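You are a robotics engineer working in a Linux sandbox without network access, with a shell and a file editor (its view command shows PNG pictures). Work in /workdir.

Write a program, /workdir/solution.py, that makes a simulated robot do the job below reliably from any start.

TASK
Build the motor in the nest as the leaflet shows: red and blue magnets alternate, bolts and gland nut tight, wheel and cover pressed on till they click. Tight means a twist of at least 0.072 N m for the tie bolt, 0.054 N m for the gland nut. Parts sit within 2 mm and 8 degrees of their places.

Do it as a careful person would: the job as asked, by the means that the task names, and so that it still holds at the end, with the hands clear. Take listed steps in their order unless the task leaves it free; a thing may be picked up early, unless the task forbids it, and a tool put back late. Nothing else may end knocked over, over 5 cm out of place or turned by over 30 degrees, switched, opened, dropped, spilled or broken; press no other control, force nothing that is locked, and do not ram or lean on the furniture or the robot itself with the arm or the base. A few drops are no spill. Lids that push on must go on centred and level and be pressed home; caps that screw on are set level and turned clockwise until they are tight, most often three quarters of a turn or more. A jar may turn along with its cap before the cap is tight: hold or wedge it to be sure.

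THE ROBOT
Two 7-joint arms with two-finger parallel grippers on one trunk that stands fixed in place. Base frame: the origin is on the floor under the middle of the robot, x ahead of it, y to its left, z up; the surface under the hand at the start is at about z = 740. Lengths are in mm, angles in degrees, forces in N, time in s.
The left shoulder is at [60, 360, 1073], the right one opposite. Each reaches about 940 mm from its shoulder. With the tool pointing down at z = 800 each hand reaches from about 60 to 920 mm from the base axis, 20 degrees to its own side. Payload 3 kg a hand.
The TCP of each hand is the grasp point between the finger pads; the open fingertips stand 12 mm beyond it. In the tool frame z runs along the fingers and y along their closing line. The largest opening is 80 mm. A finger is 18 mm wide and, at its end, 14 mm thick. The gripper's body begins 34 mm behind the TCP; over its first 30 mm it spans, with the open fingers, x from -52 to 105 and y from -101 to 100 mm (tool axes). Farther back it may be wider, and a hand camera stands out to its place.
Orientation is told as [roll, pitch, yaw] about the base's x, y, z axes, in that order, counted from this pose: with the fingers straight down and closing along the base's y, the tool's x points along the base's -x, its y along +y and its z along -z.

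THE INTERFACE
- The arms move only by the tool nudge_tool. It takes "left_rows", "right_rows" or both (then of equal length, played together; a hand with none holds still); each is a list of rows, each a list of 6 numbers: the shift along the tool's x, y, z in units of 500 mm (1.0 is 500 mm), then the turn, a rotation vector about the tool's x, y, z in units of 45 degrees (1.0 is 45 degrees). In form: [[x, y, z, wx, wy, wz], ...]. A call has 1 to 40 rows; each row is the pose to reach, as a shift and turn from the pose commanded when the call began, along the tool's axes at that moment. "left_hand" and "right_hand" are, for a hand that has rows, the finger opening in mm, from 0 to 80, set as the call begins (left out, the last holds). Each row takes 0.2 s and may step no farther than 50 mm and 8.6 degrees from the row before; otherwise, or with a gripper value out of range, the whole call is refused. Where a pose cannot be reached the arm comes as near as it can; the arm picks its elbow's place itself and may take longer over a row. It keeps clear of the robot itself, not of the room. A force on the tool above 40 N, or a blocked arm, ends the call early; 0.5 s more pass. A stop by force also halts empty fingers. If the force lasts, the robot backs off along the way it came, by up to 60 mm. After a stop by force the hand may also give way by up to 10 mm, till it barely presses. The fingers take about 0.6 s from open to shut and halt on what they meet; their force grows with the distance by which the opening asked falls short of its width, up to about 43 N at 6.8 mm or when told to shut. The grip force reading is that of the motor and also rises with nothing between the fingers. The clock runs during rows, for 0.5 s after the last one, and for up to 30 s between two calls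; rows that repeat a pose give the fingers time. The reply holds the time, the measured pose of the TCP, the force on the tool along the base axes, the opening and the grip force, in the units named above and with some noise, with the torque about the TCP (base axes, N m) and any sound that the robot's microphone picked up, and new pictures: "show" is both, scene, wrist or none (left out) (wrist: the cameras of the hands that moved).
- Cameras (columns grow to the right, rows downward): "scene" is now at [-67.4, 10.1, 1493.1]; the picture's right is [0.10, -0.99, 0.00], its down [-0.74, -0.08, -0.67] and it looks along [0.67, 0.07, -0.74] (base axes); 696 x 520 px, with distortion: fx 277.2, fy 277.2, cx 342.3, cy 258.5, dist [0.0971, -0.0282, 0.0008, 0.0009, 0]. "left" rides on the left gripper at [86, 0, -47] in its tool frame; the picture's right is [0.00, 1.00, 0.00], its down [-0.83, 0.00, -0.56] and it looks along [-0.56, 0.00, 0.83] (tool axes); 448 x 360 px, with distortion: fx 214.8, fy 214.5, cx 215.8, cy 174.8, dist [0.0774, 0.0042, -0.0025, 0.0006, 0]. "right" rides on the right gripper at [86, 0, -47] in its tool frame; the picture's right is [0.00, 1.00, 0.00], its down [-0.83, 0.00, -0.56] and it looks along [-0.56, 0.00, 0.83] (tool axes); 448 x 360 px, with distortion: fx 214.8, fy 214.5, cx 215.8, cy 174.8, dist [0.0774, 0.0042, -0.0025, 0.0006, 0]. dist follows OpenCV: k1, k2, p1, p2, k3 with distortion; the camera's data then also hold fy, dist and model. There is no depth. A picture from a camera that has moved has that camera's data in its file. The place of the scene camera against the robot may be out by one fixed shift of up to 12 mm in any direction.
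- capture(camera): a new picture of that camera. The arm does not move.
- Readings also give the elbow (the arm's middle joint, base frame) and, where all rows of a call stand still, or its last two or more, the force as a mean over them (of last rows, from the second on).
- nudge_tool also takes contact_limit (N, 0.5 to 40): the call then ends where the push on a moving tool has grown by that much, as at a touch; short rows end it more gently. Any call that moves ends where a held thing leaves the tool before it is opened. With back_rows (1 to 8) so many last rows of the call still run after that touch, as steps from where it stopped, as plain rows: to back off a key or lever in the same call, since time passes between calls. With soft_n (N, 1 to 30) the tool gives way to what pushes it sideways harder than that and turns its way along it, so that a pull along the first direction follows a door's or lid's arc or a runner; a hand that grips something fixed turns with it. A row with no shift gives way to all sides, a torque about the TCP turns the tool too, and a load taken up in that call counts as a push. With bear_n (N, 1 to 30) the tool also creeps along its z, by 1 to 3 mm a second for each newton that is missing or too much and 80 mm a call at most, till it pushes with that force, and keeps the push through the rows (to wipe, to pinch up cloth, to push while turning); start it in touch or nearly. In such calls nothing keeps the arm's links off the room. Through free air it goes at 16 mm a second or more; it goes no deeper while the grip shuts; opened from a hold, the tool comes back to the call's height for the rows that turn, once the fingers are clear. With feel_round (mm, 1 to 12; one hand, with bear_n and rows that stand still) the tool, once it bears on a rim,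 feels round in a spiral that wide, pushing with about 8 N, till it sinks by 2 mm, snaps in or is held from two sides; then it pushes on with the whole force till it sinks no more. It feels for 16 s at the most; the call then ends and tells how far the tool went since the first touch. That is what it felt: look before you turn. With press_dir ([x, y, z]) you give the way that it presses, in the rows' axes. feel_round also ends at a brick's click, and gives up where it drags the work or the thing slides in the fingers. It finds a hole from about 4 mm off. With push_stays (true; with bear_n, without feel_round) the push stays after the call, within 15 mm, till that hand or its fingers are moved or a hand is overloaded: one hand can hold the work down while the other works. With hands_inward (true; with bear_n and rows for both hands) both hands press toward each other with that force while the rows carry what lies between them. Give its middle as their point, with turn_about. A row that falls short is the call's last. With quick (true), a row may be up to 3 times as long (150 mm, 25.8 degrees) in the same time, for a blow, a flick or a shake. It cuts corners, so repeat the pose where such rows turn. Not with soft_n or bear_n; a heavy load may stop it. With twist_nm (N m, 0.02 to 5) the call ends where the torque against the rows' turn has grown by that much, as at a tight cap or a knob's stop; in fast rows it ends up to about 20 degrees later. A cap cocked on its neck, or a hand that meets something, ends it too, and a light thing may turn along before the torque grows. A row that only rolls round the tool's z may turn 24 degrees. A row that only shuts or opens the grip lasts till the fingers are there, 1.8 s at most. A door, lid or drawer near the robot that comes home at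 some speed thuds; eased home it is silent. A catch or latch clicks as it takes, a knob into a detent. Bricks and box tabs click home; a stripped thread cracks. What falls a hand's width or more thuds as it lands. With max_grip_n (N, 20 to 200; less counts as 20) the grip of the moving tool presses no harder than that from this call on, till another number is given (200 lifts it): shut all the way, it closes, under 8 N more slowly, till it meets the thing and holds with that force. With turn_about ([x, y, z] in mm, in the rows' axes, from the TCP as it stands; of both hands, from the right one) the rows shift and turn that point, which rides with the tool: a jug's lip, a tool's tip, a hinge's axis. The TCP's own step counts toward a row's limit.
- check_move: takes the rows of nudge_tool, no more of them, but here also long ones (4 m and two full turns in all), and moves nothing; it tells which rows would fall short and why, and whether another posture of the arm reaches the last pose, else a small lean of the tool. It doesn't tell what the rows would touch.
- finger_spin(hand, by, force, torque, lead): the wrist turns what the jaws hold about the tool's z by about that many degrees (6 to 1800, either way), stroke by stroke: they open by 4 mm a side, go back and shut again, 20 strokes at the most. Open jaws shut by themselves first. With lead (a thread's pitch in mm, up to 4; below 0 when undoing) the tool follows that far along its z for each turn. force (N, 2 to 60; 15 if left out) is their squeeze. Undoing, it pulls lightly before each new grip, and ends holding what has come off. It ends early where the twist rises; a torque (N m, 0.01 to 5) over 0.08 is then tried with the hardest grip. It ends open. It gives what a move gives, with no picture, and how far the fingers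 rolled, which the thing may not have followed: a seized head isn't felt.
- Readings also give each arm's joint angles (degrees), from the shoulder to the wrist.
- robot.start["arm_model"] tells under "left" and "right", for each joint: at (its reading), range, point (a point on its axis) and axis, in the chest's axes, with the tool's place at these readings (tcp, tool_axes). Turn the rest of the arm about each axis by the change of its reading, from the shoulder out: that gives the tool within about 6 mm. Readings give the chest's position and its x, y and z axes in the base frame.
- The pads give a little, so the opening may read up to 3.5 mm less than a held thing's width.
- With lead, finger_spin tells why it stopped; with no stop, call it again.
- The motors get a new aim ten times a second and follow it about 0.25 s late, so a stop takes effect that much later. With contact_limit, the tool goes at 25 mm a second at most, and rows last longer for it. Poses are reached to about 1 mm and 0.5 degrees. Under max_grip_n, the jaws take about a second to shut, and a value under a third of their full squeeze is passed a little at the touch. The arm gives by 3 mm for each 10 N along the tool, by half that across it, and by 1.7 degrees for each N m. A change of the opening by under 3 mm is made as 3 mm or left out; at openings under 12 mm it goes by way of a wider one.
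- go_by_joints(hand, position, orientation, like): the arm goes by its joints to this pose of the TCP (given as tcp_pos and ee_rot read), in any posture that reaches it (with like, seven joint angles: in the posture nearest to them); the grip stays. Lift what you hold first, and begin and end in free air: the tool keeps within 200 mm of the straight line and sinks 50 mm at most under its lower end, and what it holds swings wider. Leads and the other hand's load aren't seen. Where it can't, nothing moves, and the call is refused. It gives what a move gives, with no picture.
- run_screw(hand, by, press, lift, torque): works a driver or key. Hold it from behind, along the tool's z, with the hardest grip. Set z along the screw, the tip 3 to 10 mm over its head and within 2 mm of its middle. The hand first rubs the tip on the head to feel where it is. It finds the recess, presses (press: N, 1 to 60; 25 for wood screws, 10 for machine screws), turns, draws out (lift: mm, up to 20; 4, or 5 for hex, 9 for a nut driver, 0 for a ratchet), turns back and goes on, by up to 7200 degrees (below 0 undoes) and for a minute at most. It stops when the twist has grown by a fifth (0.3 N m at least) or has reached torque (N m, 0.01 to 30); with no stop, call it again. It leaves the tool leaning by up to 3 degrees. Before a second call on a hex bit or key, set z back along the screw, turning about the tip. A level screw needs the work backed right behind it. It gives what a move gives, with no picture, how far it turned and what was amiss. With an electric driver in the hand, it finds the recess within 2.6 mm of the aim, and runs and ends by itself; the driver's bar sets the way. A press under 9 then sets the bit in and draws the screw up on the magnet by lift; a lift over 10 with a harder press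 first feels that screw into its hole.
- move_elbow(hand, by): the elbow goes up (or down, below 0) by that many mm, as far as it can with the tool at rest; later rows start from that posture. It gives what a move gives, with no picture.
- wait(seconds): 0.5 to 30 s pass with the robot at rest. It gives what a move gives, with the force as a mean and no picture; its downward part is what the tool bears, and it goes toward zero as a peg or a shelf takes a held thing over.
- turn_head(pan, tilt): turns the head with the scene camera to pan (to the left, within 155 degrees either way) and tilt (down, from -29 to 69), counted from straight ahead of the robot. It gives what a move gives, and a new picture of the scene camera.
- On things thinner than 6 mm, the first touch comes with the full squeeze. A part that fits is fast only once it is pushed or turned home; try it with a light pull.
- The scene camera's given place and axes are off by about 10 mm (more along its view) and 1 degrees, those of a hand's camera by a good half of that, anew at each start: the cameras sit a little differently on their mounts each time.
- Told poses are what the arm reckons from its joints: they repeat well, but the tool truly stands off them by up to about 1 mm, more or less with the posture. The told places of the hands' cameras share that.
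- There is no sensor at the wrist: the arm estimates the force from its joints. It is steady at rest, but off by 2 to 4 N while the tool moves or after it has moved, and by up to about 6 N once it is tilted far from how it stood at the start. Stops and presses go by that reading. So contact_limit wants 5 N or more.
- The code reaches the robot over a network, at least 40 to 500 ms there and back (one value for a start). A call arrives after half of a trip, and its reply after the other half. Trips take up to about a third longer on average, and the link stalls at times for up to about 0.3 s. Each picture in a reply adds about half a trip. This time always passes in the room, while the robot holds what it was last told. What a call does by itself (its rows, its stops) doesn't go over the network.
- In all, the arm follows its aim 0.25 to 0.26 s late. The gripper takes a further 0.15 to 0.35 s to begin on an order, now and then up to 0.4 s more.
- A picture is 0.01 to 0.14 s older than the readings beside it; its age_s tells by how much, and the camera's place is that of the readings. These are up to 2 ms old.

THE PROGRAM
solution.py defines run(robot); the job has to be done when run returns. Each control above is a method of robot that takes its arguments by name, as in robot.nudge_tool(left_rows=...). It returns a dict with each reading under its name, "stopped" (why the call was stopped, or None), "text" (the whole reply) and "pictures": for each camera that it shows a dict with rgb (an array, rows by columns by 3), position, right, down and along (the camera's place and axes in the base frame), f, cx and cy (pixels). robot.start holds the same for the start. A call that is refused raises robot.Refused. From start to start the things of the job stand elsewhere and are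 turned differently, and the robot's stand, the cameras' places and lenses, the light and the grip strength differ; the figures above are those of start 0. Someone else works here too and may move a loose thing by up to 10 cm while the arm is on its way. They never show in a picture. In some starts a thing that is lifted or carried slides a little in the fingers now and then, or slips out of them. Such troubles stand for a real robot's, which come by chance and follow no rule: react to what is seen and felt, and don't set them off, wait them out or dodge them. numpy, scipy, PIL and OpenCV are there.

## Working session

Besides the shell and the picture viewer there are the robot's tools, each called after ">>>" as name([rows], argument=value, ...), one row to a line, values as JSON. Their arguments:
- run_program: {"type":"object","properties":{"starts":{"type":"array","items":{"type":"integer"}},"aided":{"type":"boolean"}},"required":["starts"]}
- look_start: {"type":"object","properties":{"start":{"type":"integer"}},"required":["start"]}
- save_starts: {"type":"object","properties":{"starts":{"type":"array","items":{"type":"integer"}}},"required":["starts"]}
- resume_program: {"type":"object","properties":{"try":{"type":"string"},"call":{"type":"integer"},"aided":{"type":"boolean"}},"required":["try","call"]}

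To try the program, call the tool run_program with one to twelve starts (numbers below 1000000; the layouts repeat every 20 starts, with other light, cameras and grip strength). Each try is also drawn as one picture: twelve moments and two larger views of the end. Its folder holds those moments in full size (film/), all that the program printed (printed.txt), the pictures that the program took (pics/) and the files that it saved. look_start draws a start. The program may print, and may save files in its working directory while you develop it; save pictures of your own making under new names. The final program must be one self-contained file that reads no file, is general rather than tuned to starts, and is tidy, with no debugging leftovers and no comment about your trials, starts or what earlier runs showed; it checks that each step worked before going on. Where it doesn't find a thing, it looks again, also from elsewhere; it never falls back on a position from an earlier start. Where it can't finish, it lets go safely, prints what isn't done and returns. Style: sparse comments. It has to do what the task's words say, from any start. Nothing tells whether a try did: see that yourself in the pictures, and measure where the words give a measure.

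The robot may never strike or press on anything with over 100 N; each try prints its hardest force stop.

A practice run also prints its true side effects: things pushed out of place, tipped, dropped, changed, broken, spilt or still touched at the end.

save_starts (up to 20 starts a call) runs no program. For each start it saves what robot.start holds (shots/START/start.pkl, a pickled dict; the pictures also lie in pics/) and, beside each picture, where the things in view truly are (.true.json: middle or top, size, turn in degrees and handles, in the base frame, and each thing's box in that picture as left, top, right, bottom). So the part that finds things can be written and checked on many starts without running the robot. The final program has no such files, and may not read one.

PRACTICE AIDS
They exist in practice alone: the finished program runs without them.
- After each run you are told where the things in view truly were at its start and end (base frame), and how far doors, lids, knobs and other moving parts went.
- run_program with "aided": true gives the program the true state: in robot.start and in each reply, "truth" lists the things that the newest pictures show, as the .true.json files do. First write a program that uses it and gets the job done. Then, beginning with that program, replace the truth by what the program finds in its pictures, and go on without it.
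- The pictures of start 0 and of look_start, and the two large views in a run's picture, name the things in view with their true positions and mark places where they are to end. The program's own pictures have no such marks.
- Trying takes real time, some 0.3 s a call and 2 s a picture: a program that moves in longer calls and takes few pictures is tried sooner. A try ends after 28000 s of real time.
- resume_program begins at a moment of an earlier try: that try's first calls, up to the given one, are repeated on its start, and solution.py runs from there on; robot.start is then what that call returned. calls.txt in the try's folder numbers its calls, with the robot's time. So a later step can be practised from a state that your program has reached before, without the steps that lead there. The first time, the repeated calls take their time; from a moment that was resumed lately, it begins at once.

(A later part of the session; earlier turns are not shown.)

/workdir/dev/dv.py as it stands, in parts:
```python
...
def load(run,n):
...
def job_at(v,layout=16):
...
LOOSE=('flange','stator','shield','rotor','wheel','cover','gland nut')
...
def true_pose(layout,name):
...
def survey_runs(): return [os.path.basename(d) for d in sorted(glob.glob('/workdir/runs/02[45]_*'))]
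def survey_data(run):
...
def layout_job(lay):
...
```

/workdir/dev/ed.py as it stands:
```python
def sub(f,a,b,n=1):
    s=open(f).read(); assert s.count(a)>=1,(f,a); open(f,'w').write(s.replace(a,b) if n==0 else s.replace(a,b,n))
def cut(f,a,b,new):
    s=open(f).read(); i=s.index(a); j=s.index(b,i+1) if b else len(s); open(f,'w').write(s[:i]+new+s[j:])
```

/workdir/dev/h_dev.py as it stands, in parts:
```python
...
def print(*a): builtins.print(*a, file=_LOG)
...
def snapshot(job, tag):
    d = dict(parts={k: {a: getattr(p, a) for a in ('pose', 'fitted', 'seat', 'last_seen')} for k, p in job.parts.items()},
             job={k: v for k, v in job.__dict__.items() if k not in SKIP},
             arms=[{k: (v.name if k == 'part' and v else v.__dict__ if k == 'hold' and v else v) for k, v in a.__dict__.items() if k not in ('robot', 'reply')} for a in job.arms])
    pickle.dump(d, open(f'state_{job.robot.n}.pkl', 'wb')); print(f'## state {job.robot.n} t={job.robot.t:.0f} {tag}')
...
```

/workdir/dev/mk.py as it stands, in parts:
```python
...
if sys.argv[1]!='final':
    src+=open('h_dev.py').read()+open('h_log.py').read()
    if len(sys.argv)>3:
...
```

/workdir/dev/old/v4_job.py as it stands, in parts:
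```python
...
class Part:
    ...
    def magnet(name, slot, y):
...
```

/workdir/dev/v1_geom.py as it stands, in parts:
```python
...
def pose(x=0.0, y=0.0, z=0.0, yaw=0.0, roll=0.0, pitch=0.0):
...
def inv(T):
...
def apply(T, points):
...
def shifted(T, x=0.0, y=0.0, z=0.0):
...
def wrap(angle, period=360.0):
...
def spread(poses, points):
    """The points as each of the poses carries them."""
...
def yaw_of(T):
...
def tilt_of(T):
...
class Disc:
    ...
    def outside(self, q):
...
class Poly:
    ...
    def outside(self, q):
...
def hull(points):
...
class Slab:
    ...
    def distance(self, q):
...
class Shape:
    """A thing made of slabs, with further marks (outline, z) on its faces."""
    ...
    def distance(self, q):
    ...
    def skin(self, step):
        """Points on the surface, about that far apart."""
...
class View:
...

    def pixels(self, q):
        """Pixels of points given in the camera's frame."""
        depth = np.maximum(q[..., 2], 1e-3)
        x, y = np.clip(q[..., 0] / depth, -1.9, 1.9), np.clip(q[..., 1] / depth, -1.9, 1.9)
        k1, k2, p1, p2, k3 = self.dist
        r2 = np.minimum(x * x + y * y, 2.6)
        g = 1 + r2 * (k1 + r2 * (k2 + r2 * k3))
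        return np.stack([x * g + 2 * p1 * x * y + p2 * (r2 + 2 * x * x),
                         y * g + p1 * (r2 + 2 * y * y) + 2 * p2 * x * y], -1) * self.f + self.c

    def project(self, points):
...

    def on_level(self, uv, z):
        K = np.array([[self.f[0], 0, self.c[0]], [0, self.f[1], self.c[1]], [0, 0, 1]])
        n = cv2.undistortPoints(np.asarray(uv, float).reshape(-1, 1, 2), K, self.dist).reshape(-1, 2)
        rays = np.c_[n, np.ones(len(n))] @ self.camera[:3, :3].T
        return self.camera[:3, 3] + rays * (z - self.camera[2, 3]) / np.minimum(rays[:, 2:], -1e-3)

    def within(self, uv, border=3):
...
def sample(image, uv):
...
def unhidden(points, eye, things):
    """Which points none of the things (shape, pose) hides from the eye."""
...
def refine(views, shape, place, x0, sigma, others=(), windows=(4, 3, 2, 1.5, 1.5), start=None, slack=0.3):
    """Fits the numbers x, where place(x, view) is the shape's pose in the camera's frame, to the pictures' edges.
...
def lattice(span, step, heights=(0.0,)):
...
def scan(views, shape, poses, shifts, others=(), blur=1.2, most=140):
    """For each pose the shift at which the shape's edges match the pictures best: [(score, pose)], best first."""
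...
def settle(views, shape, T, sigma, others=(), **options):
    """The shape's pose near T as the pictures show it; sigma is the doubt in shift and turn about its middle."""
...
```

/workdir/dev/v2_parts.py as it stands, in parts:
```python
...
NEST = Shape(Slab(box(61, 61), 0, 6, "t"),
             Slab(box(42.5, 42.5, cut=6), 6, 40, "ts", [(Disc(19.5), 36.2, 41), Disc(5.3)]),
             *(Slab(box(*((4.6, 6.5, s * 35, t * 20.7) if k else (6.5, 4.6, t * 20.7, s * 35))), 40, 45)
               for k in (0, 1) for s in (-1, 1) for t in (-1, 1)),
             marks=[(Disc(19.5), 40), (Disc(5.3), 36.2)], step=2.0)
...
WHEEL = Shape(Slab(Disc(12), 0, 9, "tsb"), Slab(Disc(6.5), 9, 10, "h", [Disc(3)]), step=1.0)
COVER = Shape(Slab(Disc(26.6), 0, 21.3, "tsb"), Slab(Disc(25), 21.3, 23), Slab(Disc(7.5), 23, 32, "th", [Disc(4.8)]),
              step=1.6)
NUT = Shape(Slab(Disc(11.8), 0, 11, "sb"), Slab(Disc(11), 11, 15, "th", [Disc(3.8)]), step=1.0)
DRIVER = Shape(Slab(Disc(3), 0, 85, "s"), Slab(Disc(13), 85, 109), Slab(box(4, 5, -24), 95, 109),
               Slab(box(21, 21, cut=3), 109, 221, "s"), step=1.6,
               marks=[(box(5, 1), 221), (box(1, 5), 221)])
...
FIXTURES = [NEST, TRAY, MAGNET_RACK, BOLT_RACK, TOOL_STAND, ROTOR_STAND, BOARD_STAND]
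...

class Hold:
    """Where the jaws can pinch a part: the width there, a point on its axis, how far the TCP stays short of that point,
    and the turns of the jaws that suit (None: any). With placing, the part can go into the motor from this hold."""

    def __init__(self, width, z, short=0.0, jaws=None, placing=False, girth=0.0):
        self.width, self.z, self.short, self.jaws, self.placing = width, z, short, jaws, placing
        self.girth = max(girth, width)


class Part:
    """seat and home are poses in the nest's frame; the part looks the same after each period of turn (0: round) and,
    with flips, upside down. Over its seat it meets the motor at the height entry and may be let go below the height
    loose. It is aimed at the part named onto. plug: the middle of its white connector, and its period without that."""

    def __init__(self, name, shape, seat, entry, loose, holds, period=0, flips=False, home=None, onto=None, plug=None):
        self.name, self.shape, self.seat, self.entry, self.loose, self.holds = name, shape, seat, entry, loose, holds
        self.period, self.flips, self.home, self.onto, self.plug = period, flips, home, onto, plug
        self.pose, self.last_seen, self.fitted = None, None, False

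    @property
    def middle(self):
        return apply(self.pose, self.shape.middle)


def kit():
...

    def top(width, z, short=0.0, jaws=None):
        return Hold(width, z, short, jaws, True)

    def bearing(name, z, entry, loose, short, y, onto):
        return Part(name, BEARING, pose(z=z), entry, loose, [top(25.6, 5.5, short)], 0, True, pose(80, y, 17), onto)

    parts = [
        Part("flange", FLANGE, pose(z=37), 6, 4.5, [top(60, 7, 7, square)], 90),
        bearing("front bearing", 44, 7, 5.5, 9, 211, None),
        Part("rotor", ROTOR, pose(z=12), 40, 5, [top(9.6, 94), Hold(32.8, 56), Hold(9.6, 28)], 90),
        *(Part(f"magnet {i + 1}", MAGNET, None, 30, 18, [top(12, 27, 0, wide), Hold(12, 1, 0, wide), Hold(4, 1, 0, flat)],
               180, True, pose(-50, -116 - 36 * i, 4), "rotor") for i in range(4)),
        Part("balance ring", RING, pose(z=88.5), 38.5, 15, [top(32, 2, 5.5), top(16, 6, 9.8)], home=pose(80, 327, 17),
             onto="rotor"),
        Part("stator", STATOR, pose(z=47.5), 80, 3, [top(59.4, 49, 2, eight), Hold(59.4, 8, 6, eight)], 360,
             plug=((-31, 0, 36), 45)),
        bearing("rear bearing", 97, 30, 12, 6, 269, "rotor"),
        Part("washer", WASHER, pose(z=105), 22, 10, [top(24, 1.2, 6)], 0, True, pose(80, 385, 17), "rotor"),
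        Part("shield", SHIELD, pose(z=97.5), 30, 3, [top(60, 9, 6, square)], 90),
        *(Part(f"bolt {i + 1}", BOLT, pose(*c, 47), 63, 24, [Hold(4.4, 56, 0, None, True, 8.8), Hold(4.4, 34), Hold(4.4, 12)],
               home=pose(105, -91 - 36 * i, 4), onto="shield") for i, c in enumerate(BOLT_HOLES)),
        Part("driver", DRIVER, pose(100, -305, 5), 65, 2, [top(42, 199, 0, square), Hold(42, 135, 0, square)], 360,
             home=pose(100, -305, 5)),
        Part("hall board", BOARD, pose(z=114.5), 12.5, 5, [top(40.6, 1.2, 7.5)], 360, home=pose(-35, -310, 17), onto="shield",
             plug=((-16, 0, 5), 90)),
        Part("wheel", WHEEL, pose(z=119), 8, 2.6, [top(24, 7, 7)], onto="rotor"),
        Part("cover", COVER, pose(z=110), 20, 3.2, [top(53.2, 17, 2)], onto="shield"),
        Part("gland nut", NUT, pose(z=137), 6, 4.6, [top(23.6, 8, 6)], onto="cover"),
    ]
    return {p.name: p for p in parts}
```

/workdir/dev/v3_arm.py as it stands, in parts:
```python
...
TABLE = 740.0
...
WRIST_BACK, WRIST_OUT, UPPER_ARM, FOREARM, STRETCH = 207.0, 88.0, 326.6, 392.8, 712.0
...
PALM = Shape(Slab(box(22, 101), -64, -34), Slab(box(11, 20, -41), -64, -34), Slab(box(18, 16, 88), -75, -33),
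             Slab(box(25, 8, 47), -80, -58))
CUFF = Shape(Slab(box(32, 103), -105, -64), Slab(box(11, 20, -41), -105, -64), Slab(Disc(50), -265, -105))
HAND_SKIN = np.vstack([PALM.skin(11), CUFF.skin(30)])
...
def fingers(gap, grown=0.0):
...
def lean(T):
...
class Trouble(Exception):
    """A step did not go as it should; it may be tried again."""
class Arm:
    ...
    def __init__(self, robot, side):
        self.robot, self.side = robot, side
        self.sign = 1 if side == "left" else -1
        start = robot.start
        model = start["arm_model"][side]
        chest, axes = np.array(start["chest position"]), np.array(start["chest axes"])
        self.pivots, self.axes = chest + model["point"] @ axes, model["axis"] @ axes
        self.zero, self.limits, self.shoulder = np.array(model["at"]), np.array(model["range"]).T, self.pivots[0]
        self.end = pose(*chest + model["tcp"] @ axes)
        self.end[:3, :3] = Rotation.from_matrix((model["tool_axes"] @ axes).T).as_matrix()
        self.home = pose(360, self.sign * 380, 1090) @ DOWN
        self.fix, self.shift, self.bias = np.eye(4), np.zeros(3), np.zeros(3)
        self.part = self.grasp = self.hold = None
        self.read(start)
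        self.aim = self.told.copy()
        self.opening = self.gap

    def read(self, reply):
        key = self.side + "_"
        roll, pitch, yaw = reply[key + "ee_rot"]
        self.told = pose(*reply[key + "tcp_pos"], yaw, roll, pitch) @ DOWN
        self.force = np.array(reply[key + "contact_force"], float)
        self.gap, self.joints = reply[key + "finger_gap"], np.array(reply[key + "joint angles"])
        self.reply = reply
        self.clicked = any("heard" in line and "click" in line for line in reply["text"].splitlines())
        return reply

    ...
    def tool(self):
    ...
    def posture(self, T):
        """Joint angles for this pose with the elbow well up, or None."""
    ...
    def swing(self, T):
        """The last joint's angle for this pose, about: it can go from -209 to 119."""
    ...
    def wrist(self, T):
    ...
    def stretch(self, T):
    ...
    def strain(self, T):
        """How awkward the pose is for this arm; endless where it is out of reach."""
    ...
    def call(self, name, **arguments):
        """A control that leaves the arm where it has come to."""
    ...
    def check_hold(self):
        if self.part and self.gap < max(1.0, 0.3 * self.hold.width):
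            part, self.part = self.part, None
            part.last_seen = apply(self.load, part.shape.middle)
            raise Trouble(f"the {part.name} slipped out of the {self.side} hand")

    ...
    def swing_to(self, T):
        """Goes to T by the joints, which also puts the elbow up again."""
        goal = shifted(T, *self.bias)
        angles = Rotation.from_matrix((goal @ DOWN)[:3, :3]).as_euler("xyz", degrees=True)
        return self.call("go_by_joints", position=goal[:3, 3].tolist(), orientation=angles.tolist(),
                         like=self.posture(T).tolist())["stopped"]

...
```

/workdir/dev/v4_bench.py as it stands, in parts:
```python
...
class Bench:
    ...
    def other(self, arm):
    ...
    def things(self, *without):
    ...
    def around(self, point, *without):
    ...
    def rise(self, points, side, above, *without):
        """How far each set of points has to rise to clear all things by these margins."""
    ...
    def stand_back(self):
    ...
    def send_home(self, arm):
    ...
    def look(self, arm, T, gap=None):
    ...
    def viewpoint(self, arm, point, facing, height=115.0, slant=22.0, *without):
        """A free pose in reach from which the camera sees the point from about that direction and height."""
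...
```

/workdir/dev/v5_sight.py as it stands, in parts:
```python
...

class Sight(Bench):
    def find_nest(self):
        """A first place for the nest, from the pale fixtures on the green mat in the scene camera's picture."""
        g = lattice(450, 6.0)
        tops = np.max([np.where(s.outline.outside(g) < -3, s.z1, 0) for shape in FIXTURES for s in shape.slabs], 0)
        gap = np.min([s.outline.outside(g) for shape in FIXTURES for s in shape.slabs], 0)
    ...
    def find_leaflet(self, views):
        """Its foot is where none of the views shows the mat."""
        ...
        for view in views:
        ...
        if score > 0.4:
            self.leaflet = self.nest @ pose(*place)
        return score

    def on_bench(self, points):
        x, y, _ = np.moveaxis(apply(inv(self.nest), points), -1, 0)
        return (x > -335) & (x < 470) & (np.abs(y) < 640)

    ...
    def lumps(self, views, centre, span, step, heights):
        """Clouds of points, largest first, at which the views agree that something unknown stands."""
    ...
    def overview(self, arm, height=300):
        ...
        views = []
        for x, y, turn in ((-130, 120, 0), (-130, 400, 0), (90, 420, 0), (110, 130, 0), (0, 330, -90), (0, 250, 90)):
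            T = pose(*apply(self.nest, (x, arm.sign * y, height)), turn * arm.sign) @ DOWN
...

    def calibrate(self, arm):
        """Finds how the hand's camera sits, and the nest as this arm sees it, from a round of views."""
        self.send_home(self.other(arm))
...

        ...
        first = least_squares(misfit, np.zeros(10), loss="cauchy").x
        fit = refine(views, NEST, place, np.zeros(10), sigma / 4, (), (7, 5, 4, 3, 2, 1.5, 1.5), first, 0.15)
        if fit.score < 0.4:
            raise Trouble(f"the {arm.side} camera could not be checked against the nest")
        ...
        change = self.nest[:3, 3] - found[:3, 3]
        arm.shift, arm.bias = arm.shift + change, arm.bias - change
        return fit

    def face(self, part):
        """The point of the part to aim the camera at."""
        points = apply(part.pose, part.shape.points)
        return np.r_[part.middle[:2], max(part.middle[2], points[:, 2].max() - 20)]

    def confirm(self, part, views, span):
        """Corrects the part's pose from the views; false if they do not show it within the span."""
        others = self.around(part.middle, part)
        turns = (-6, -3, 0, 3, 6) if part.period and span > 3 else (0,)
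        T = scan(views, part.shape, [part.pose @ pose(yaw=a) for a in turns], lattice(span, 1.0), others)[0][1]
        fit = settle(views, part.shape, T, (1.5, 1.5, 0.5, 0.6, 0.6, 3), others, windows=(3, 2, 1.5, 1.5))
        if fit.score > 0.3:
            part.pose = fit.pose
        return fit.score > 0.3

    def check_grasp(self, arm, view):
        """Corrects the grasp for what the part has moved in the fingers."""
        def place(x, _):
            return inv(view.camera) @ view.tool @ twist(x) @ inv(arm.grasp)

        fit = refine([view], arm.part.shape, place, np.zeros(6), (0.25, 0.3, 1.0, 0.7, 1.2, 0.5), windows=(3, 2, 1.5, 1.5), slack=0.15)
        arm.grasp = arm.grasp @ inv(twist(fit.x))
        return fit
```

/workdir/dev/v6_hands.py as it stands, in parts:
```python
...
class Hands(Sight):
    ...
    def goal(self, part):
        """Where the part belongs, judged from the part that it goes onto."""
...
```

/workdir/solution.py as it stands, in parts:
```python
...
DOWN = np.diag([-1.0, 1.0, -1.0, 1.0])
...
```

```bash
cd /workdir/dev; cp -r /workdir/dev /tmp/dev_ctx5_start; python3 - <<'E'
from ed import *
# ---- geometry
sub('v1_geom.py','''    def pixels(self, q):''','''    def correct(self, fix, shift):
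        self.told = shifted(self.told, *shift)
        self.camera, self.blockers = self.told @ fix, [(shape, shifted(T, *shift)) for shape, T in self.blockers]

    def pixels(self, q):''')
sub('v1_geom.py','''    def on_level(self''','''    def colours(self, points, others, image):
        """What the image holds at those of the points that show."""
        uv = self.project(points)
        return sample(image, uv[self.within(uv) & unhidden(points, self.camera[:3, 3], (*others, *self.blockers))])

    def on_level(self''')
# ---- arm
sub('v3_arm.py','''        self.part = self.grasp = self.hold = None
''','''        self.part = self.grasp = self.hold = None
        self.clicks = 0
''')
sub('v3_arm.py','''        self.clicked = any("heard" in line and "click" in line for line in reply["text"].splitlines())
''','''        self.clicks += any("heard" in line and ("click" in line or "snap" in line) for line in reply["text"].splitlines())
''')
sub('v3_arm.py','''        self.aim = self.told.copy()
        return reply

    def play''','''        self.aim = self.told.copy()
        self.check_hold()
        return reply

    def play''')
sub('v3_arm.py','''        if self.part and self.gap < max(1.0, 0.3 * self.hold.width):
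            part, self.part = self.part, None
            part.last_seen = apply(self.load, part.shape.middle)''','''        if self.part and (self.gap < max(1.0, 0.3 * self.hold.width) or "left the tool" in (self.reply["stopped"] or "")):
            part, self.part = self.part, None
            part.pose, part.lost = self.load, True''')
sub('v3_arm.py','''        return self.call("go_by_joints", position=goal[:3, 3].tolist(), orientation=angles.tolist(),
                         like=self.posture(T).tolist())["stopped"]''','''        like = self.posture(T)
        return self.call("go_by_joints", position=goal[:3, 3].tolist(), orientation=angles.tolist(),
                         **({} if like is None else {"like": like.tolist()}))["stopped"]''')
sub('v2_parts.py','self.pose, self.last_seen, self.fitted = None, None, False','self.pose, self.lost, self.fitted = None, False, False')
sub('h_dev.py',"('pose', 'fitted', 'seat', 'last_seen')","('pose', 'fitted', 'seat', 'lost')")
# ---- sight
sub('v5_sight.py','''            self.leaflet = self.nest @ pose(*place)
        return score
''','''            self.leaflet = self.nest @ pose(*place)
''')
sub('v5_sight.py','(x > -335) & (x < 470) & (np.abs(y) < 640)','(x > -335) & (x < 400) & (np.abs(y) < 628)')
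sub('v5_sight.py','''as this arm sees it, from a round of views."""''','''as this arm sees it; returns an overview."""''')
sub('v5_sight.py','''        fit = refine(views, NEST, place, np.zeros(10), sigma / 4, (), (7, 5, 4, 3, 2, 1.5, 1.5), first, 0.15)
''','''        first = refine(views, NEST, place, np.zeros(10), sigma / 4, (), (7, 5, 4, 3, 2), first, 0.15).x
        overview = self.overview(arm)
        fit = refine(views + overview, NEST, place, np.zeros(10), sigma / 4, (), (3, 2, 1.5, 1.5), first, 0.15)
''')
sub('v5_sight.py','''arm.bias - change
        return fit
''','''arm.bias - change
        for view in overview:
            view.correct(arm.fix, change)
        return overview

    def look_round(self, point, height, count, *without):
        """Views of the point from up to four sides, by the arm that is best placed."""
        arm = min(self.arms, key=lambda a: np.linalg.norm(a.shoulder - point) + 0.15 * np.linalg.norm(a.tool[:3, 3] - point))
        self.send_home(self.other(arm))
        facing = arm.bearing(pose(*point))
        return [self.look(arm, self.viewpoint(arm, point, facing + arm.sign * turn, height, 22, *without), 80)
                for turn in ((0, -90, -170, 85) if count < 4 else (85, 0, -90, -170))[:count]]

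    def recognise(self, part, views, cloud, upright):
        """The pose at the cloud in which the part matches the views best."""
        centre, others = cloud.mean(0), self.around(cloud.mean(0), part)
        poses = np.array([pose(*centre) @ R @ pose(*-part.shape.middle) for R in attitudes(part, cloud, upright)])
        poses[:, 2, 3] += TABLE - spread(poses, part.shape.points)[..., 2].min(1)
        ups = self.rise(spread(poses, part.shape.skin(6)), -2, 0, part)
        poses = [*poses, *(shifted(T, z=up) for T, up in zip(poses, ups) if up > 1.5)]
        found = scan(views, part.shape, poses, lattice(24 if upright else 10, 1.5), others)
        sigma = (1.5, 1.5, 1.5, 0.5, 0.5, 4) if upright else (2, 2, 2, 6, 6, 6)
        return max((settle(views, part.shape, T, sigma, others) for _, T in found[:2 if upright else 8]), key=lambda f: f.score)

    def identify(self, parts, clouds, views, upright):
        """Looks at one cloud after another till each of the parts has turned up; returns those that have not."""
        fits, best = [], []
        for cloud in clouds:
            try:
                close = self.look_round(np.r_[cloud.mean(0)[:2], TABLE + 15], 200 if upright else 150, 2 if upright else 3)
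            except Trouble:
                continue
            fits.append([(self.recognise(part, close, cloud, upright), close) for part in parts])
            scores = np.array([[fit.score for fit, _ in row] for row in fits])
            best = [(parts[j], *fits[i][j]) for i, j in zip(*linear_sum_assignment(scores, True)) if scores[i, j] > 0.42]
            if len(best) == len(parts) and min(fit.score for _, fit, _ in best) > 0.5:
                break
        for part, fit, _ in best:
            part.pose, part.lost = fit.pose, False
        for part, _, close in best:
            if part.plug and not self.orient(part, close + views):
                part.lost = not self.orient(part, self.look_round(part.middle, 150, 4, part))
        return [part for part in parts if part.pose is None or part.lost]

    def orient(self, part, views):
        """Turns the part's pose to where its white connector shows; false if the views do not tell."""
        middle, period = part.plug
        spot = np.array([(0, y, z) for y in (-3, 0, 3) for z in (-1.5, 1.5)]) + middle
        others, shine = [(Shape(part.shape.slabs[0]), part.pose), *self.around(part.middle, part)], []
        for turn in range(0, 360, period):
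            levels = np.vstack([view.colours(apply(part.pose @ pose(yaw=turn), spot), others, view.image) for view in views])
            shine.append((np.median(levels.min(1)) if len(levels) > 3 else 0, turn))
        (second, _), (first, turn) = sorted(shine)[-2:]
        if first > 1.5 * second + 15:
            part.pose = part.pose @ pose(yaw=turn)
        return first > 1.5 * second + 15

    def redness(self, magnet, views, points):
        """Well over 0 where these points of the magnet look red, well under 0 where they look blue."""
        others = [(shape, self.nest) for shape in FIXTURES]
        tints = np.vstack([view.colours(apply(magnet.pose, points), others, view.tint) for view in views])
        return float(np.median(tints @ (1, -1))) if len(tints) else 0.0

    def survey(self):
        self.stand_back()
        self.nest = self.find_nest()
        views = [view for arm in self.arms for view in self.calibrate(arm)]
        self.find_leaflet(views)
        for part in self.parts.values():
            part.pose = None if part.home is None else self.nest @ part.home
        missing = [part for part in self.parts.values() if part.pose is None]
        for height in (None, 340, 270):
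            views = [view for arm in self.arms for view in self.overview(arm, height)] if height else views
            clouds = self.lumps(views, self.nest[:3, 3], 640, 4, (3, 9, 16, 26, 40, 56, 72))[:len(missing) + 5]
            clouds[:len(missing)] = sorted(clouds[:len(missing)], key=lambda cloud: cloud[0, 1])
            missing = self.identify(missing, clouds, views, height != 270)
            if not missing:
                return
        raise Trouble(f"the {missing[0].name} was not found")

    def find(self, part):
        """Looks for a lost part: round where it was last, then all over the bench."""
        last = part.pose
        middle = apply(last, part.shape.middle)
        try:
            views = self.look_round(np.r_[middle[:2], TABLE + 20], 210, 4, part)
            for part.pose in [self.nest @ T for T in (part.home, part.seat) if T is not None]:
                if np.linalg.norm((part.middle - middle)[:2]) < 70 and self.confirm(part, views, 3, 0.55):
                    part.lost = False
                    return
            for span, step, height in ((150, 2.5, 0), (640, 4, 300), (640, 4, 260)):
                part.pose = None
                if height:
                    views = [view for arm in self.arms for view in self.overview(arm, height)]
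                heights = (2, 4.5, 7, 10, 14, *range(18, 80 if height else 160, 8 if height else 4))
                clouds = self.lumps(views, self.nest[:3, 3] if height else middle, span, step, heights)
                if not self.identify([part], clouds[:5], views, False):
                    return
        finally:
            part.pose = last if part.lost else part.pose
        raise Trouble(f"the {part.name} was not found")
''')
sub('v5_sight.py','def confirm(self, part, views, span):','def confirm(self, part, views, span, least=0.3):')
sub('v5_sight.py','''        if fit.score > 0.3:
            part.pose = fit.pose
        return fit.score > 0.3''','''        if fit.score > least:
            part.pose = fit.pose
        return fit.score > least''')
sub('v5_sight.py','''class Sight(Bench):''','''def attitudes(part, cloud, upright):
    """The turns in which to try the part on a cloud."""
    period = part.plug[1] if part.plug else part.period
    level = [pose(yaw=a) for a in range(0, period or 1, 10)]
    if upright:
        return level
    offsets = cloud - cloud.mean(0)
    x, y, z = np.linalg.eigh(offsets.T @ offsets)[1][:, -1]
    along, slope = np.degrees(np.arctan2(y, x)), np.degrees(np.arccos(np.clip(z, -1, 1)))
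    axes = [(along + a, 90) for a in range(0, 180 if part.flips else 360, 12)] + [(along, slope), (along + 180, 180 - slope)]
    axes += [(a, tilt) for a in range(0, 360, 30) for tilt in ((25, 55) if part.flips else (25, 55, 125, 155))]
    turns = [pose(yaw=a, pitch=tilt) @ pose(yaw=spin) for a, tilt in axes
             for spin in range(0, period or 1, 90 if tilt == 90 or period > 90 else 30)]
    return turns + level + ([] if part.flips else [R @ pose(roll=180) for R in level])


class Sight(Bench):''')
E
cat > /tmp/s3.py <<'E'
exec(open('/workdir/dev/dv.py').read())
import sys
for run in survey_runs()[int(sys.argv[1])::2]:
    lay=int(run[-3:])%20; ov,close=survey_data(run); views=[load(run,n) for n in ov]; job=job_at(load(run,close[0][1][0]))
    job.find_leaflet(views); t0=time.time()
    def look_round(point,*a):
        p,ns=min(close,key=lambda c:np.hypot(*(c[0][:2]-point[:2])))
        if np.hypot(*(p[:2]-point[:2]))>40: print('   no close view',point-job.nest[:3,3]); raise Trouble('x')
        return [load(run,n) for n in ns]
    job.look_round=look_round
    missing=[job.parts[k] for k in LOOSE]
    clouds=job.lumps(views,job.nest[:3,3],640,4,(3,9,16,26,40,56,72))[:12]
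    m=job.identify(missing,clouds,views,True); o=[]
    for p in missing:
        if p.pose is None: o.append(p.name+' MISSING'); continue
        e=inv(true_pose(lay,p.name))@p.pose
        o.append(f'{p.name[:3]} {np.hypot(*e[:2,3]):.1f} {e[2,3]:+.1f}'+(f' y{wrap(yaw_of(e),p.period):+.0f}' if p.period else ''))
    b=job.parts['hall board']; ok=job.orient(b,views)
    red=[job.redness(job.parts[f'magnet {i}'],views,[(0,0,z) for z in (18,22,26)]) for i in (1,2,3,4)]
    print(lay,f'{time.time()-t0:.0f}s',[p.name for p in m],' | '.join(o),'board',ok,round(yaw_of(b.pose)),np.round(red,1),flush=True)
E
export OMP_NUM_THREADS=1 OPENBLAS_NUM_THREADS=1; (python3 /tmp/s3.py 0 > /tmp/o0 2>&1 &  python3 /tmp/s3.py 1 > /tmp/o1 2>&1; wait); cat /tmp/o0 /tmp/o1
```

```text
   no close view [-143.16  -72.58   15.  ]
   no close view [ 343.25 -173.75   15.  ]
   no close view [112. 408.  15.]
0 9s ['rotor'] fla 0.7 +0.8 y-0 | sta 2.2 -0.1 y+0 | shi 1.0 +1.0 y-1 | rotor MISSING | whe 1.7 +1.2 | cov 0.8 +1.3 | gla 1.5 -0.2 board True 0 [ 0.8  0.9 -0.4 -0.5]
   no close view [-252.  160.   15.]
   no close view [-236.  160.   15.]
2 9s ['shield'] fla 0.9 +0.8 y+0 | sta 2.1 +0.3 y+0 | shield MISSING | rot 0.6 +0.6 y+0 | whe 0.4 +1.0 | cov 0.1 +2.0 | gla 0.6 +0.8 board True 0 [ 1.   1.  -0.3 -0.4]
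4 9s [] fla 0.8 +1.0 y+0 | sta 2.5 +0.1 y+0 | shi 0.3 +1.3 y-0 | rot 0.9 +1.6 y-0 | whe 0.2 +1.0 | cov 0.2 +1.8 | gla 0.7 -0.1 board True 0 [ 0.9  0.9 -0.4 -0.4]
6 11s ['stator'] fla 1.0 +1.3 y-0 | sta 1.5 +0.5 y-180 | shi 1.2 +1.0 y-1 | rot 0.8 +0.2 y-1 | whe 1.3 +0.5 | cov 0.9 +1.2 | gla 0.1 -0.6 board True 0 [ 0.8  0.7 -0.3 -0.3]
8 10s [] fla 0.6 +0.3 y+0 | sta 3.2 +0.6 y-0 | shi 0.5 +1.1 y-0 | rot 0.6 +0.5 y-1 | whe 0.9 +1.7 | cov 0.9 +2.0 | gla 0.9 -0.3 board True 0 [ 0.9  0.9 -0.4 -0.5]
10 10s [] fla 0.1 +0.2 y+1 | sta 1.8 -0.1 y-0 | shi 0.4 +0.4 y+0 | rot 0.9 +0.6 y+1 | whe 0.6 +0.7 | cov 0.5 +1.2 | gla 0.8 +0.6 board True 0 [ 0.8  0.8 -0.4 -0.4]
12 9s [] fla 0.8 +0.7 y-1 | sta 1.4 +0.2 y-0 | shi 0.7 +1.3 y+0 | rot 1.2 +0.7 y+0 | whe 1.5 +0.3 | cov 1.8 +1.8 | gla 2.1 -0.2 board True 0 [ 0.8  0.8 -0.5 -0.5]
14 9s [] fla 0.4 +0.8 y+0 | sta 1.9 +0.2 y-1 | shi 0.5 +1.0 y-0 | rot 0.6 +0.5 y-1 | whe 0.4 +1.2 | cov 0.7 +1.2 | gla 0.3 +0.0 board True 0 [ 0.9  0.9 -0.4 -0.4]
17 9s [] fla 0.5 +0.8 y-0 | sta 2.8 +0.7 y-0 | shi 0.3 +0.8 y-0 | rot 1.0 +1.1 y-1 | whe 0.7 +0.6 | cov 0.2 +2.1 | gla 0.4 -0.2 board True 0 [ 0.9  0.9 -0.4 -0.4]
19 9s [] fla 0.6 +0.6 y-0 | sta 1.7 -0.5 y-0 | shi 0.4 +1.8 y-0 | rot 0.6 +1.1 y+0 | whe 0.2 +1.3 | cov 0.6 +2.1 | gla 0.4 +0.2 board True 0 [ 0.9  0.9 -0.5 -0.4]
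   no close view [ 206.13 -190.59   15.  ]
   no close view [352.48 -81.76  15.  ]
   no close view [-56.  -8.  15.]
   no close view [-48. -16.  15.]
1 10s ['wheel'] fla 0.2 +1.0 y+0 | sta 3.7 +0.3 y-0 | shi 0.9 +0.4 y-1 | rot 0.5 +1.1 y-0 | wheel MISSING | cov 0.7 +1.3 | gla 156.7 -0.7 board True 0 [ 0.9  0.9 -0.3 -0.3]
3 10s [] fla 0.9 +1.1 y-0 | sta 1.8 +0.5 y+1 | shi 0.9 +0.9 y-0 | rot 0.8 +1.2 y-0 | whe 1.0 +1.2 | cov 0.9 +1.4 | gla 1.1 +1.2 board True 0 [ 0.8  0.8 -0.4 -0.5]
5 10s ['stator'] fla 0.8 +0.4 y-0 | sta 3.2 +0.3 y+135 | shi 0.9 +1.0 y-0 | rot 0.8 +0.9 y-1 | whe 0.8 +1.3 | cov 0.4 +1.9 | gla 0.3 +1.0 board True 0 [ 0.9  0.8 -0.5 -0.4]
7 9s [] fla 0.2 +0.8 y+1 | sta 2.3 +0.1 y+0 | shi 0.3 +0.9 y+0 | rot 0.7 +1.0 y+0 | whe 0.9 -0.1 | cov 0.7 +1.9 | gla 0.3 +0.3 board True 0 [ 1.   1.  -0.4 -0.4]
9 10s [] fla 1.1 +0.6 y+0 | sta 2.5 +0.0 y-0 | shi 0.3 +1.1 y-1 | rot 1.0 +0.7 y+0 | whe 1.0 +1.1 | cov 1.0 +1.1 | gla 1.2 +0.1 board True 0 [ 0.9  0.8 -0.4 -0.3]
11 9s [] fla 1.0 +0.6 y+0 | sta 2.2 +0.1 y+0 | shi 0.2 +1.0 y+0 | rot 0.5 +0.6 y+0 | whe 1.2 +0.6 | cov 1.0 +1.3 | gla 0.8 +0.5 board True 0 [ 0.9  0.9 -0.4 -0.4]
   no close view [-141.77   58.59   15.  ]
   no close view [320.  124.5  15. ]
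13 11s ['rotor'] fla 0.7 +0.2 y-0 | sta 1.9 +0.3 y+1 | shi 1.0 +0.9 y+0 | rotor MISSING | whe 0.3 +1.1 | cov 0.2 +1.4 | gla 0.7 -0.1 board True 0 [ 0.9  0.9 -0.5 -0.4]
15 9s ['stator'] fla 0.1 +0.7 y+0 | sta 2.8 +0.2 y+180 | shi 0.5 +1.3 y-1 | rot 0.2 +0.6 y-1 | whe 0.4 +0.7 | cov 0.9 +1.5 | gla 0.0 +0.1 board True 0 [ 0.9  0.8 -0.5 -0.5]
18 10s ['stator'] fla 0.4 +1.2 y+0 | sta 1.9 +0.2 y+134 | shi 0.9 +0.6 y-0 | rot 1.3 +1.2 y+0 | whe 1.3 +0.9 | cov 0.9 +1.6 | gla 0.5 +0.2 board True 0 [ 0.9  0.9 -0.4 -0.3]
```

```bash
cd /workdir/dev; python3 - <<'E'
from ed import *
sub('v5_sight.py','((-130, 120, 0), (-130, 400, 0), (90, 420, 0), (110, 130, 0), (0, 330, -90), (0, 250, 90))','((-200, 130, 0), (-200, 400, 0), (60, 420, 0), (80, 130, 0), (-30, 330, -90), (-30, 250, 90))')
cut('v5_sight.py','''        found = scan(views, part.shape, poses, lattice(24''','''    def identify''','''        found = [T for _, T in scan(views, part.shape, poses, lattice(24 if upright else 10, 1.5), others)]
        resting = [T for T in found if abs(wrap(tilt_of(T), 90)) < 0.5][:2 if upright else 6]
        fits = [settle(views, part.shape, T, (2, 2, 0.2, 0.6, 0.6, 5), others) for T in resting]
        for T in [] if upright else found[:6]:
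            fits.append(settle(views, part.shape, T, (2, 2, 2, 8, 8, 8), others, windows=(5, 4, 3, 2, 1.5, 1.5)))
            fits[-1].score -= 0.06
        return max(fits, key=lambda fit: fit.score)

''')
cut('v2_parts.py','class Hold:','class Part:','''class Hold:
    """Where the jaws can pinch a part: the width there, a point on its axis, how far the TCP stays short of that point,
    the turns of the jaws that suit (None: any) and how far they may sit off the middle. With placing, the part can go
    into the motor from this hold."""

    def __init__(self, width, z, short=0.0, jaws=None, aside=0.0, placing=False, girth=0.0):
        self.width, self.z, self.short, self.jaws, self.aside, self.placing = width, z, short, jaws, aside, placing
        self.girth = max(girth, width)


''')
sub('v2_parts.py','''    def top(width, z, short=0.0, jaws=None):
        return Hold(width, z, short, jaws, True)''','''    def top(*numbers):
        return Hold(*numbers, placing=True)''')
sub('v2_parts.py','[top(60, 7, 7, square)]','[top(60, 7, 7, square, 20)]')
sub('v2_parts.py','[top(60, 9, 6, square)]','[top(60, 9, 6, square, 20)]')
sub('v2_parts.py','Hold(4.4, 56, 0, None, True, 8.8)','Hold(4.4, 56, placing=True, girth=8.8)')
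sub('v2_parts.py','[top(24, 7, 7)]','[top(24, 6.5, 6.5)]')
sub('v2_parts.py','[top(23.6, 8, 6)]','[top(23.6, 10, 4)]')
E
cat > v6_hands.py <<'E'


# ---------------------------------------------------------------- choosing how to take things

@functools.lru_cache(None)
def grasps(part, fine):
    """All tool poses, in the part's frame, at which only the pads touch it; their holds, flaws, and fitness for placing."""
    near, found = HAND_SKIN[np.linalg.norm(HAND_SKIN, axis=1) < 125], []
    upright_only = part.shape in (DRIVER, WHEEL, COVER, NUT)
    for hold, pitch in itertools.product(part.holds, range(-180, 180, 5 if fine else 10)):
        pads = fingers(round(hold.width + 2.5)).skin(4)
        corner = np.clip(6.5 * np.sin(np.radians(2 * pitch)), -5, 5) * (part.shape.height < 25)
        offs = [(0, corner)]
        if fine:
            offs += [(k * hold.aside, corner) for k in (-1, -0.5, 0.5, 1)] if hold.aside else [(0, x) for x in (-5.5, -3, 3, 5.5)]
        for (aside, along), jaw in itertools.product(offs, hold.jaws or range(0, 360, 10 if fine else 15)):
            G = pose(z=hold.z, yaw=jaw) @ pose(aside, pitch=pitch) @ DOWN @ pose(along, 0, -hold.short)
            if hold.jaws or not jaw:
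                free = part.shape.distance(apply(G, pads)).min() > 0.2 and part.shape.distance(apply(G, near)).min() > 3
            if free:
                placing = hold.placing and (not pitch and not along if upright_only else abs(pitch) <= 15 and not aside)
                found.append((G, hold, 0.3 * abs(aside) + 0.8 * abs(along - corner), placing))
    return tuple(np.array(column) for column in zip(*found))


@functools.lru_cache(None)
def touches(gap):
    """Leans of the hand, each with the lowest edge of a fingertip at the origin."""
    found = []
    for pitch, roll, side in itertools.product(range(-40, 41, 10), range(-30, 31, 10), (-1, 1)):
        R = pose(roll=roll) @ pose(pitch=pitch) @ DOWN
        tip = apply(R, [(x, side * (gap / 2 + y), 12) for x in (-9, 9) for y in (0, 14)])
        if side * roll <= 0:
            found.append(shifted(R, *-tip[tip[:, 2] < tip[:, 2].min() + 0.1].mean(0)))
    return np.array([pose(yaw=yaw) @ T for T in found for yaw in range(0, 360, 15)])


def hand_gap(A, gap_a, poses, gap_b):
    """How much room there is between a hand at A and one at each of the poses; the fingers need less of it."""
    back = inv(A) @ np.asarray(poses)
    tips, body, mine = spread(back, fingers(round(gap_b)).skin(4)), spread(back, HAND_SKIN), fingers(round(gap_a))
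    return np.min([mine.distance(tips).min(1) + 5, mine.distance(body).min(1)]
                  + [shape.distance(points).min(1) for shape in (PALM, CUFF) for points in (tips, body)], 0)


class Plan:
    def __init__(self, cost, arm, part_pose, grasp, hold, placing=True, opening=0.0):
        self.cost, self.arm, self.pose, self.grasp, self.hold = cost, arm, part_pose, grasp, hold
        self.placing, self.opening = placing, opening


class Planner(Sight):
    def guises(self, part):
        """The poses in which the part looks as it does now."""
        P = part.pose
        if not part.period and 6 < tilt_of(P) < 174:
            P = P @ pose(yaw=np.degrees(np.arctan2(P[2, 1], P[2, 0])))
        return [P, P @ part.flip] if part.flips else [P]

    def crowding(self, arm, poses, *without):
        """A cost for poses that bring the hand's body near to things."""
        cost, near = np.zeros(len(poses)), np.arange(len(poses))
        for side, above, price in ((15, 12, 3.0), (8, 5, 4.0), (4, 2.5, np.inf)):
            parts = [i[self.rise(arm.body(poses[i]), side, above, *without) > 0] for i in np.split(near, range(600, len(near), 600))
                     if len(i)]
            near = np.concatenate(parts) if parts else near
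            cost[near] += price
        return cost

    def picks(self, part, fine=False):
        """The ways to take the part from where it lies, best first."""
        G, holds, flaws, placing = grasps(part, fine)
        plans = []
        for P, hold in itertools.product(self.guises(part), part.holds):
            T = P @ G
            chosen = np.flatnonzero((holds == hold) & (lean(T) < 43) & (np.abs(T[:, 2, 1]) < 0.45))
            if not len(chosen):
                continue
            T = T[chosen]
            tips = [self.rise(spread(T, fingers(round(gap)).skin(5)), 0.6, 0.6, part)
                    for gap in (hold.width, hold.girth + 6, hold.girth + 13)]
            palm = self.rise(spread(T, PALM.skin(11)), 5, 2.8, part)
            back = np.max([0 * palm, palm, *tips[:2]], 0) / np.cos(np.radians(lean(T)))
            T[:, :3, 3] -= back[:, None] * T[:, :3, 2]
            roomy = tips[2] < back + 0.1
            base = (0.9 * lean(T) + 2.0 * back + 3.0 * ~roomy + 40 * np.abs(T[:, 2, 1]) + flaws[chosen]
                    + 6.0 * (hold is not part.holds[0]))
            base[hold.short + back > 11.6] = np.inf
            for arm in self.arms:
                cost = base + arm.strain(T)
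                ok = np.flatnonzero(np.isfinite(cost))
                cost[ok] += self.crowding(arm, T[ok], part)
                plans += [Plan(cost[i], arm, P, inv(P) @ T[i], hold, placing[chosen[i]], hold.girth + (13 if roomy[i] else 6))
                          for i in ok if np.isfinite(cost[i])]
        return sorted(plans, key=lambda plan: plan.cost)

    def goal(self, part):
        """Where the part belongs, judged from the part that it goes onto."""
        T = self.nest @ part.seat
        if part.onto:
            base = self.parts[part.onto]
            seat = self.nest @ base.seat
            turn = yaw_of(inv(seat) @ base.pose)
            B = base.pose @ pose(yaw=-turn + (wrap(turn, base.period) if base.period else 0))
            T = shifted(B, z=seat[2, 3] - B[2, 3]) @ inv(base.seat) @ part.seat
        return T

    def drop(self, part, poses, hold):
        """How far over its seat the part has to be let go to keep the fingertips off the motor."""
        return np.maximum(0, np.max([self.rise(spread(poses, fingers(round(gap)).skin(5)), 0.2, 0.7, part)
                                     for gap in (hold.width + 1, hold.girth + 6)], 0))

    def placements(self, arm, part, grasp, hold, start):
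        """The cost of each way to put the part in with this grasp, and its goal; best first."""
        goals = np.array([self.goal(part) @ pose(yaw=a) for a in range(0, 360, part.period or 15)])
        T = goals @ grasp
        cost = arm.strain(T) + 0.01 * np.abs(arm.swing(T) - arm.swing(start))
        cost[arm.stretch(pose(z=part.entry + 10) @ T) > STRETCH] = np.inf
        ok = np.flatnonzero(np.isfinite(cost))
        if len(ok):
            drop = self.drop(part, T[ok], hold)
            T[ok, 2, 3] += drop
            cost[ok] += np.where(drop > part.loose, np.inf, 0.7 * drop) + self.crowding(arm, T[ok], part)
        return np.sort(cost), goals[np.argsort(cost)]

    def direct_plan(self, part, picks):
        """The best of the picks from which the part can go straight into the motor."""
        best, least, cheapest = None, np.inf, np.inf
        for plan in [p for p in picks if p.placing][:150]:
            if plan.cost + cheapest > least + 3:
                break
            cost = self.placements(plan.arm, part, plan.grasp, plan.hold, plan.pose @ plan.grasp)[0][0]
            cheapest = min(cheapest, cost)
            if plan.cost + cost < least:
                best, least = plan, plan.cost + cost
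        return best

    def meetings(self, arm, part, grasp, hold):
        """Plans, best first, for the other hand to take the part over in the air so that it can put it in."""
        other, plans = self.other(arm), []
        G, holds, _, placing = grasps(part, False)
        straight = np.flatnonzero(placing & (G[:, 2, 2] < -0.999))
        spots = [(x, y, TABLE + 130) for x in (400, 460, 520) for y in (-70, 0, 70)]
        turns = [pose(yaw=way) @ pose(roll=-arm.sign * tilt) @ pose(yaw=spin) @ DOWN
                 for way in (-25, 0, 25) for tilt in range(15, 91, 15) for spin in range(0, 360, 15)]
        A = np.array([shifted(R, *spot) for spot in spots for R in turns])
        A = A[np.isfinite(arm.strain(A))]
        for mine, i in itertools.product([grasp, part.flip @ grasp][:1 + part.flips], straight):
            room = hand_gap(mine, hold.girth + 7, [G[i] @ pose(z=-d) for d in (0, 15, 40)], holds[i].girth + 13).min()
            if room < 6.5:
                continue
            B = A @ inv(mine) @ G[i]
            cost = (arm.strain(A) + other.strain(B) + other.strain(B @ pose(z=-110)) + (lean(A) ** 2 + 1.5 * lean(B) ** 2) / 1500
                    + 0.5 * max(0, 14 - room) + self.placements(other, part, G[i], holds[i], other.home)[0][0])
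            cost[(arm.sign * (arm.wrist(A) - other.wrist(B))[:, 1] < 250) | (lean(B) > 95)] = np.inf
            best = np.argsort(cost)[:60]
            best = best[np.isfinite(cost[best])]
            if len(best):
                load = spread(A[best] @ inv(mine), part.shape.skin(8))
                points = [load, arm.body(A[best]), *(other.body(B[best] @ pose(z=-d)) for d in (0, 55, 110))]
                ups = np.maximum(self.rise(np.concatenate(points, 1), 25, 22, part), TABLE + 45 - load[..., 2].min(1))
                plans += [Plan(cost[k] + up / 15, other, shifted(A[k] @ inv(mine), z=up), G[i], holds[i], opening=mine)
                          for k, up in zip(best, ups)]
        return sorted(plans, key=lambda plan: plan.cost)

    def drags(self, part):
        """Ways, best first, to draw the part out of a tight spot with a fingertip on its top: (arm, opening, pose, shift)."""
        start, middle, skin = part.pose, part.middle, apply(part.pose, part.shape.skin(4))
        radius = -hull(skin).outside(middle)
        spots = np.array([middle, *(middle + Disc(0.55 * radius).p[::3] @ np.eye(2, 3))])
        spots[:, 2] = [skin[np.linalg.norm((skin - spot)[:, :2], axis=1) < 4, 2].max(initial=middle[2]) for spot in spots]
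        height, found = spots[:, 2].max() - skin[:, 2].min(), []

        def free(arm, gap, T, i):
            i = i[np.isfinite(arm.strain(T[i]))]
            i = i[self.rise(spread(T[i], PALM.skin(11)), 4, 2.5, part) <= 0] if len(i) else i
            i = i[self.rise(spread(T[i], fingers(gap).skin(6)), 2, 1, part) <= 0] if len(i) else i
            return i[self.rise(arm.body(T[i]), 4, 2.5, part) <= 0] if len(i) else i

        options = []
        for arm, gap, spot in itertools.product(self.arms, (0, 80), spots):
            T = pose(*spot) @ touches(gap)
            T = T[free(arm, gap, T, np.arange(len(T)))]
            cost = 0.15 * lean(T) + arm.strain(T) + self.crowding(arm, T, part)
            options += [(arm, gap, spot - middle, T[np.argsort(cost)[:40]], np.sort(cost)[:40])] * bool(len(T))
        for way in Disc(1).p @ np.eye(2, 3):
            alive = [np.arange(len(T)) for _, _, _, T, _ in options]
            for length in range(10, 131, 10):
                alive = [free(arm, gap, pose(*way * length) @ T, i) for (arm, gap, _, T, _), i in zip(options, alive)]
                if not any(map(len, alive)) or self.rise((skin + way * length)[None], 0, -1, part)[0] > 0:
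                    break
                if length % 30 == 0 or length == 20:
                    part.pose = shifted(start, *way * length)
                    after = min([plan.cost for plan in self.picks(part)[:1]] + [70 - 0.1 * length - np.sqrt(sum(map(len, alive)))])
                    part.pose = start
                    found += [(after + cost[i[0]] + length / 25 + 3 * max(0, off @ way + 0.6 * height - radius),
                               arm, gap, T[i[0]], way * length) for (arm, gap, off, T, cost), i in zip(options, alive) if len(i)]
        return sorted(found, key=lambda drag: drag[0])
E
python3 - <<'E'
from ed import *
sub('v2_parts.py','''        self.pose, self.lost, self.fitted = None, False, False
''','''        self.flip = pose(z=shape.height, roll=180)
        self.pose, self.lost, self.fitted = None, False, False
''')
E
mv v7_job.py old/v7_job_ctx4.py; cp /tmp/dev_ctx5_start/v6_hands.py old/v6_hands_ctx4.py; git -C /workdir status >/dev/null 2>&1 || true
mv v6_hands.py v6_plans.py; echo "class Job(Planner): pass" > v8_job.py
cat > /tmp/s4.py <<'E'
exec(open('/workdir/dev/dv.py').read())
import sys
def d(p): return f'{p.arm.side[0]} lean{lean(p.pose@p.grasp):.0f} c{p.cost:.0f}'
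for lay in range(int(sys.argv[1]),20,2):
    job=layout_job(lay); out=[]; t0=time.time()
    for k,p in job.parts.items():
        for it in range(4):
            picks=job.picks(p); plan=job.direct_plan(p,picks)
            if plan and plan.cost<14: out+=[f'{k}: then {d(plan)}']*(it>0); break
            t1=time.time(); picks=job.picks(p,True); plan=job.direct_plan(p,picks)
            o=f'{k}: '+(f'direct {d(plan)} ' if plan else '')+(f'pick {d(picks[0])}' if picks else 'NO PICK')+f' {time.time()-t1:.0f}s'
            if picks and picks[0].cost<36: out.append(o); break
            t1=time.time(); D=job.drags(p)
            if not D: out.append(o+' NO DRAG'); break
            c,arm,gap,T,sh=D[0]; out.append(o+f' drag c{c:.0f} {arm.side[0]} gap{gap} lean{lean(T):.0f} {sh[:2].round()} {time.time()-t1:.0f}s'); p.pose=shifted(p.pose,*sh)
        if k!='driver': p.pose=job.goal(p)
    print(lay,f'{time.time()-t0:.0f}s','\n      '.join(out),flush=True)
E
export OMP_NUM_THREADS=1 OPENBLAS_NUM_THREADS=1; (python3 /tmp/s4.py 0 > /tmp/o0 2>&1 &  python3 /tmp/s4.py 1 > /tmp/o1 2>&1; wait); cat /tmp/o0 /tmp/o1
```

```text
0 7s wheel: pick r lean10 c28 1s
      gland nut: pick r lean5 c21 1s
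2 63s flange: NO PICK 0s drag c59 r gap80 lean41 [ -0. -20.] 7s
      flange: pick r lean25 c44 0s drag c70 r gap80 lean41 [-6. 19.] 7s
      flange: pick r lean20 c50 0s drag c57 r gap80 lean36 [  6. -19.] 8s
      flange: pick r lean25 c44 0s drag c70 r gap80 lean41 [-6. 19.] 7s
      wheel: pick r lean20 c36 1s drag c6 r gap80 lean0 [-29.   9.] 27s
      wheel: then r lean0 c2
      gland nut: pick r lean0 c14 2s
4 8s shield: pick l lean20 c35 1s
      bolt 1: direct r lean5 c14 pick r lean5 c13 4s
6 14s wheel: NO PICK 2s drag c15 r gap80 lean31 [-53.  73.] 8s
      wheel: then r lean0 c2
8 7s gland nut: pick l lean0 c15 2s
10 26s rotor: direct l lean10 c16 pick l lean10 c16 2s
      stator: direct l lean15 c20 pick l lean15 c18 2s
      shield: direct l lean15 c18 pick l lean10 c18 1s
      wheel: NO PICK 1s drag c79 r gap80 lean14 [ 0. 30.] 1s
      wheel: NO PICK 1s drag c80 r gap0 lean10 [ 0. 30.] 2s
      wheel: NO PICK 1s drag c71 r gap80 lean0 [-6. 19.] 4s
      wheel: NO PICK 1s drag c66 r gap80 lean0 [-6. 19.] 6s
12 6s wheel: pick r lean0 c9 1s
14 5s 
16 16s wheel: pick r lean25 c37 2s drag c14 r gap80 lean31 [-57. -19.] 10s
      wheel: then r lean0 c2
18 5s 
1 27s bolt 1: direct l lean5 c13 pick l lean5 c13 4s
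      wheel: NO PICK 1s drag c17 r gap80 lean41 [-49.  35.] 11s
      wheel: then r lean0 c3
      gland nut: pick r lean30 c46 1s drag c58 r gap0 lean30 [-12. -16.] 5s
      gland nut: pick r lean25 c36 1s
3 9s gland nut: NO PICK 1s drag c26 r gap80 lean10 [ 0. 90.] 3s
      gland nut: then r lean0 c11
5 6s flange: direct l lean5 c34 pick l lean0 c25 0s
      shield: direct l lean10 c23 pick l lean5 c20 1s
      wheel: pick r lean5 c22 1s
7 23s wheel: pick r lean20 c40 1s drag c10 r gap80 lean0 [-35.  49.] 17s
      wheel: then r lean0 c2
9 9s cover: NO PICK 1s drag c55 r gap0 lean22 [  -0. -120.] 3s
      cover: pick r lean5 c14 1s
11 7s wheel: pick l lean10 c35 1s
      gland nut: direct l lean0 c17 pick l lean10 c16 2s
13 6s wheel: pick r lean25 c36 1s
15 7s cover: pick r lean5 c20 1s
      gland nut: pick r lean10 c17 2s
17 5s 
19 5s 
```

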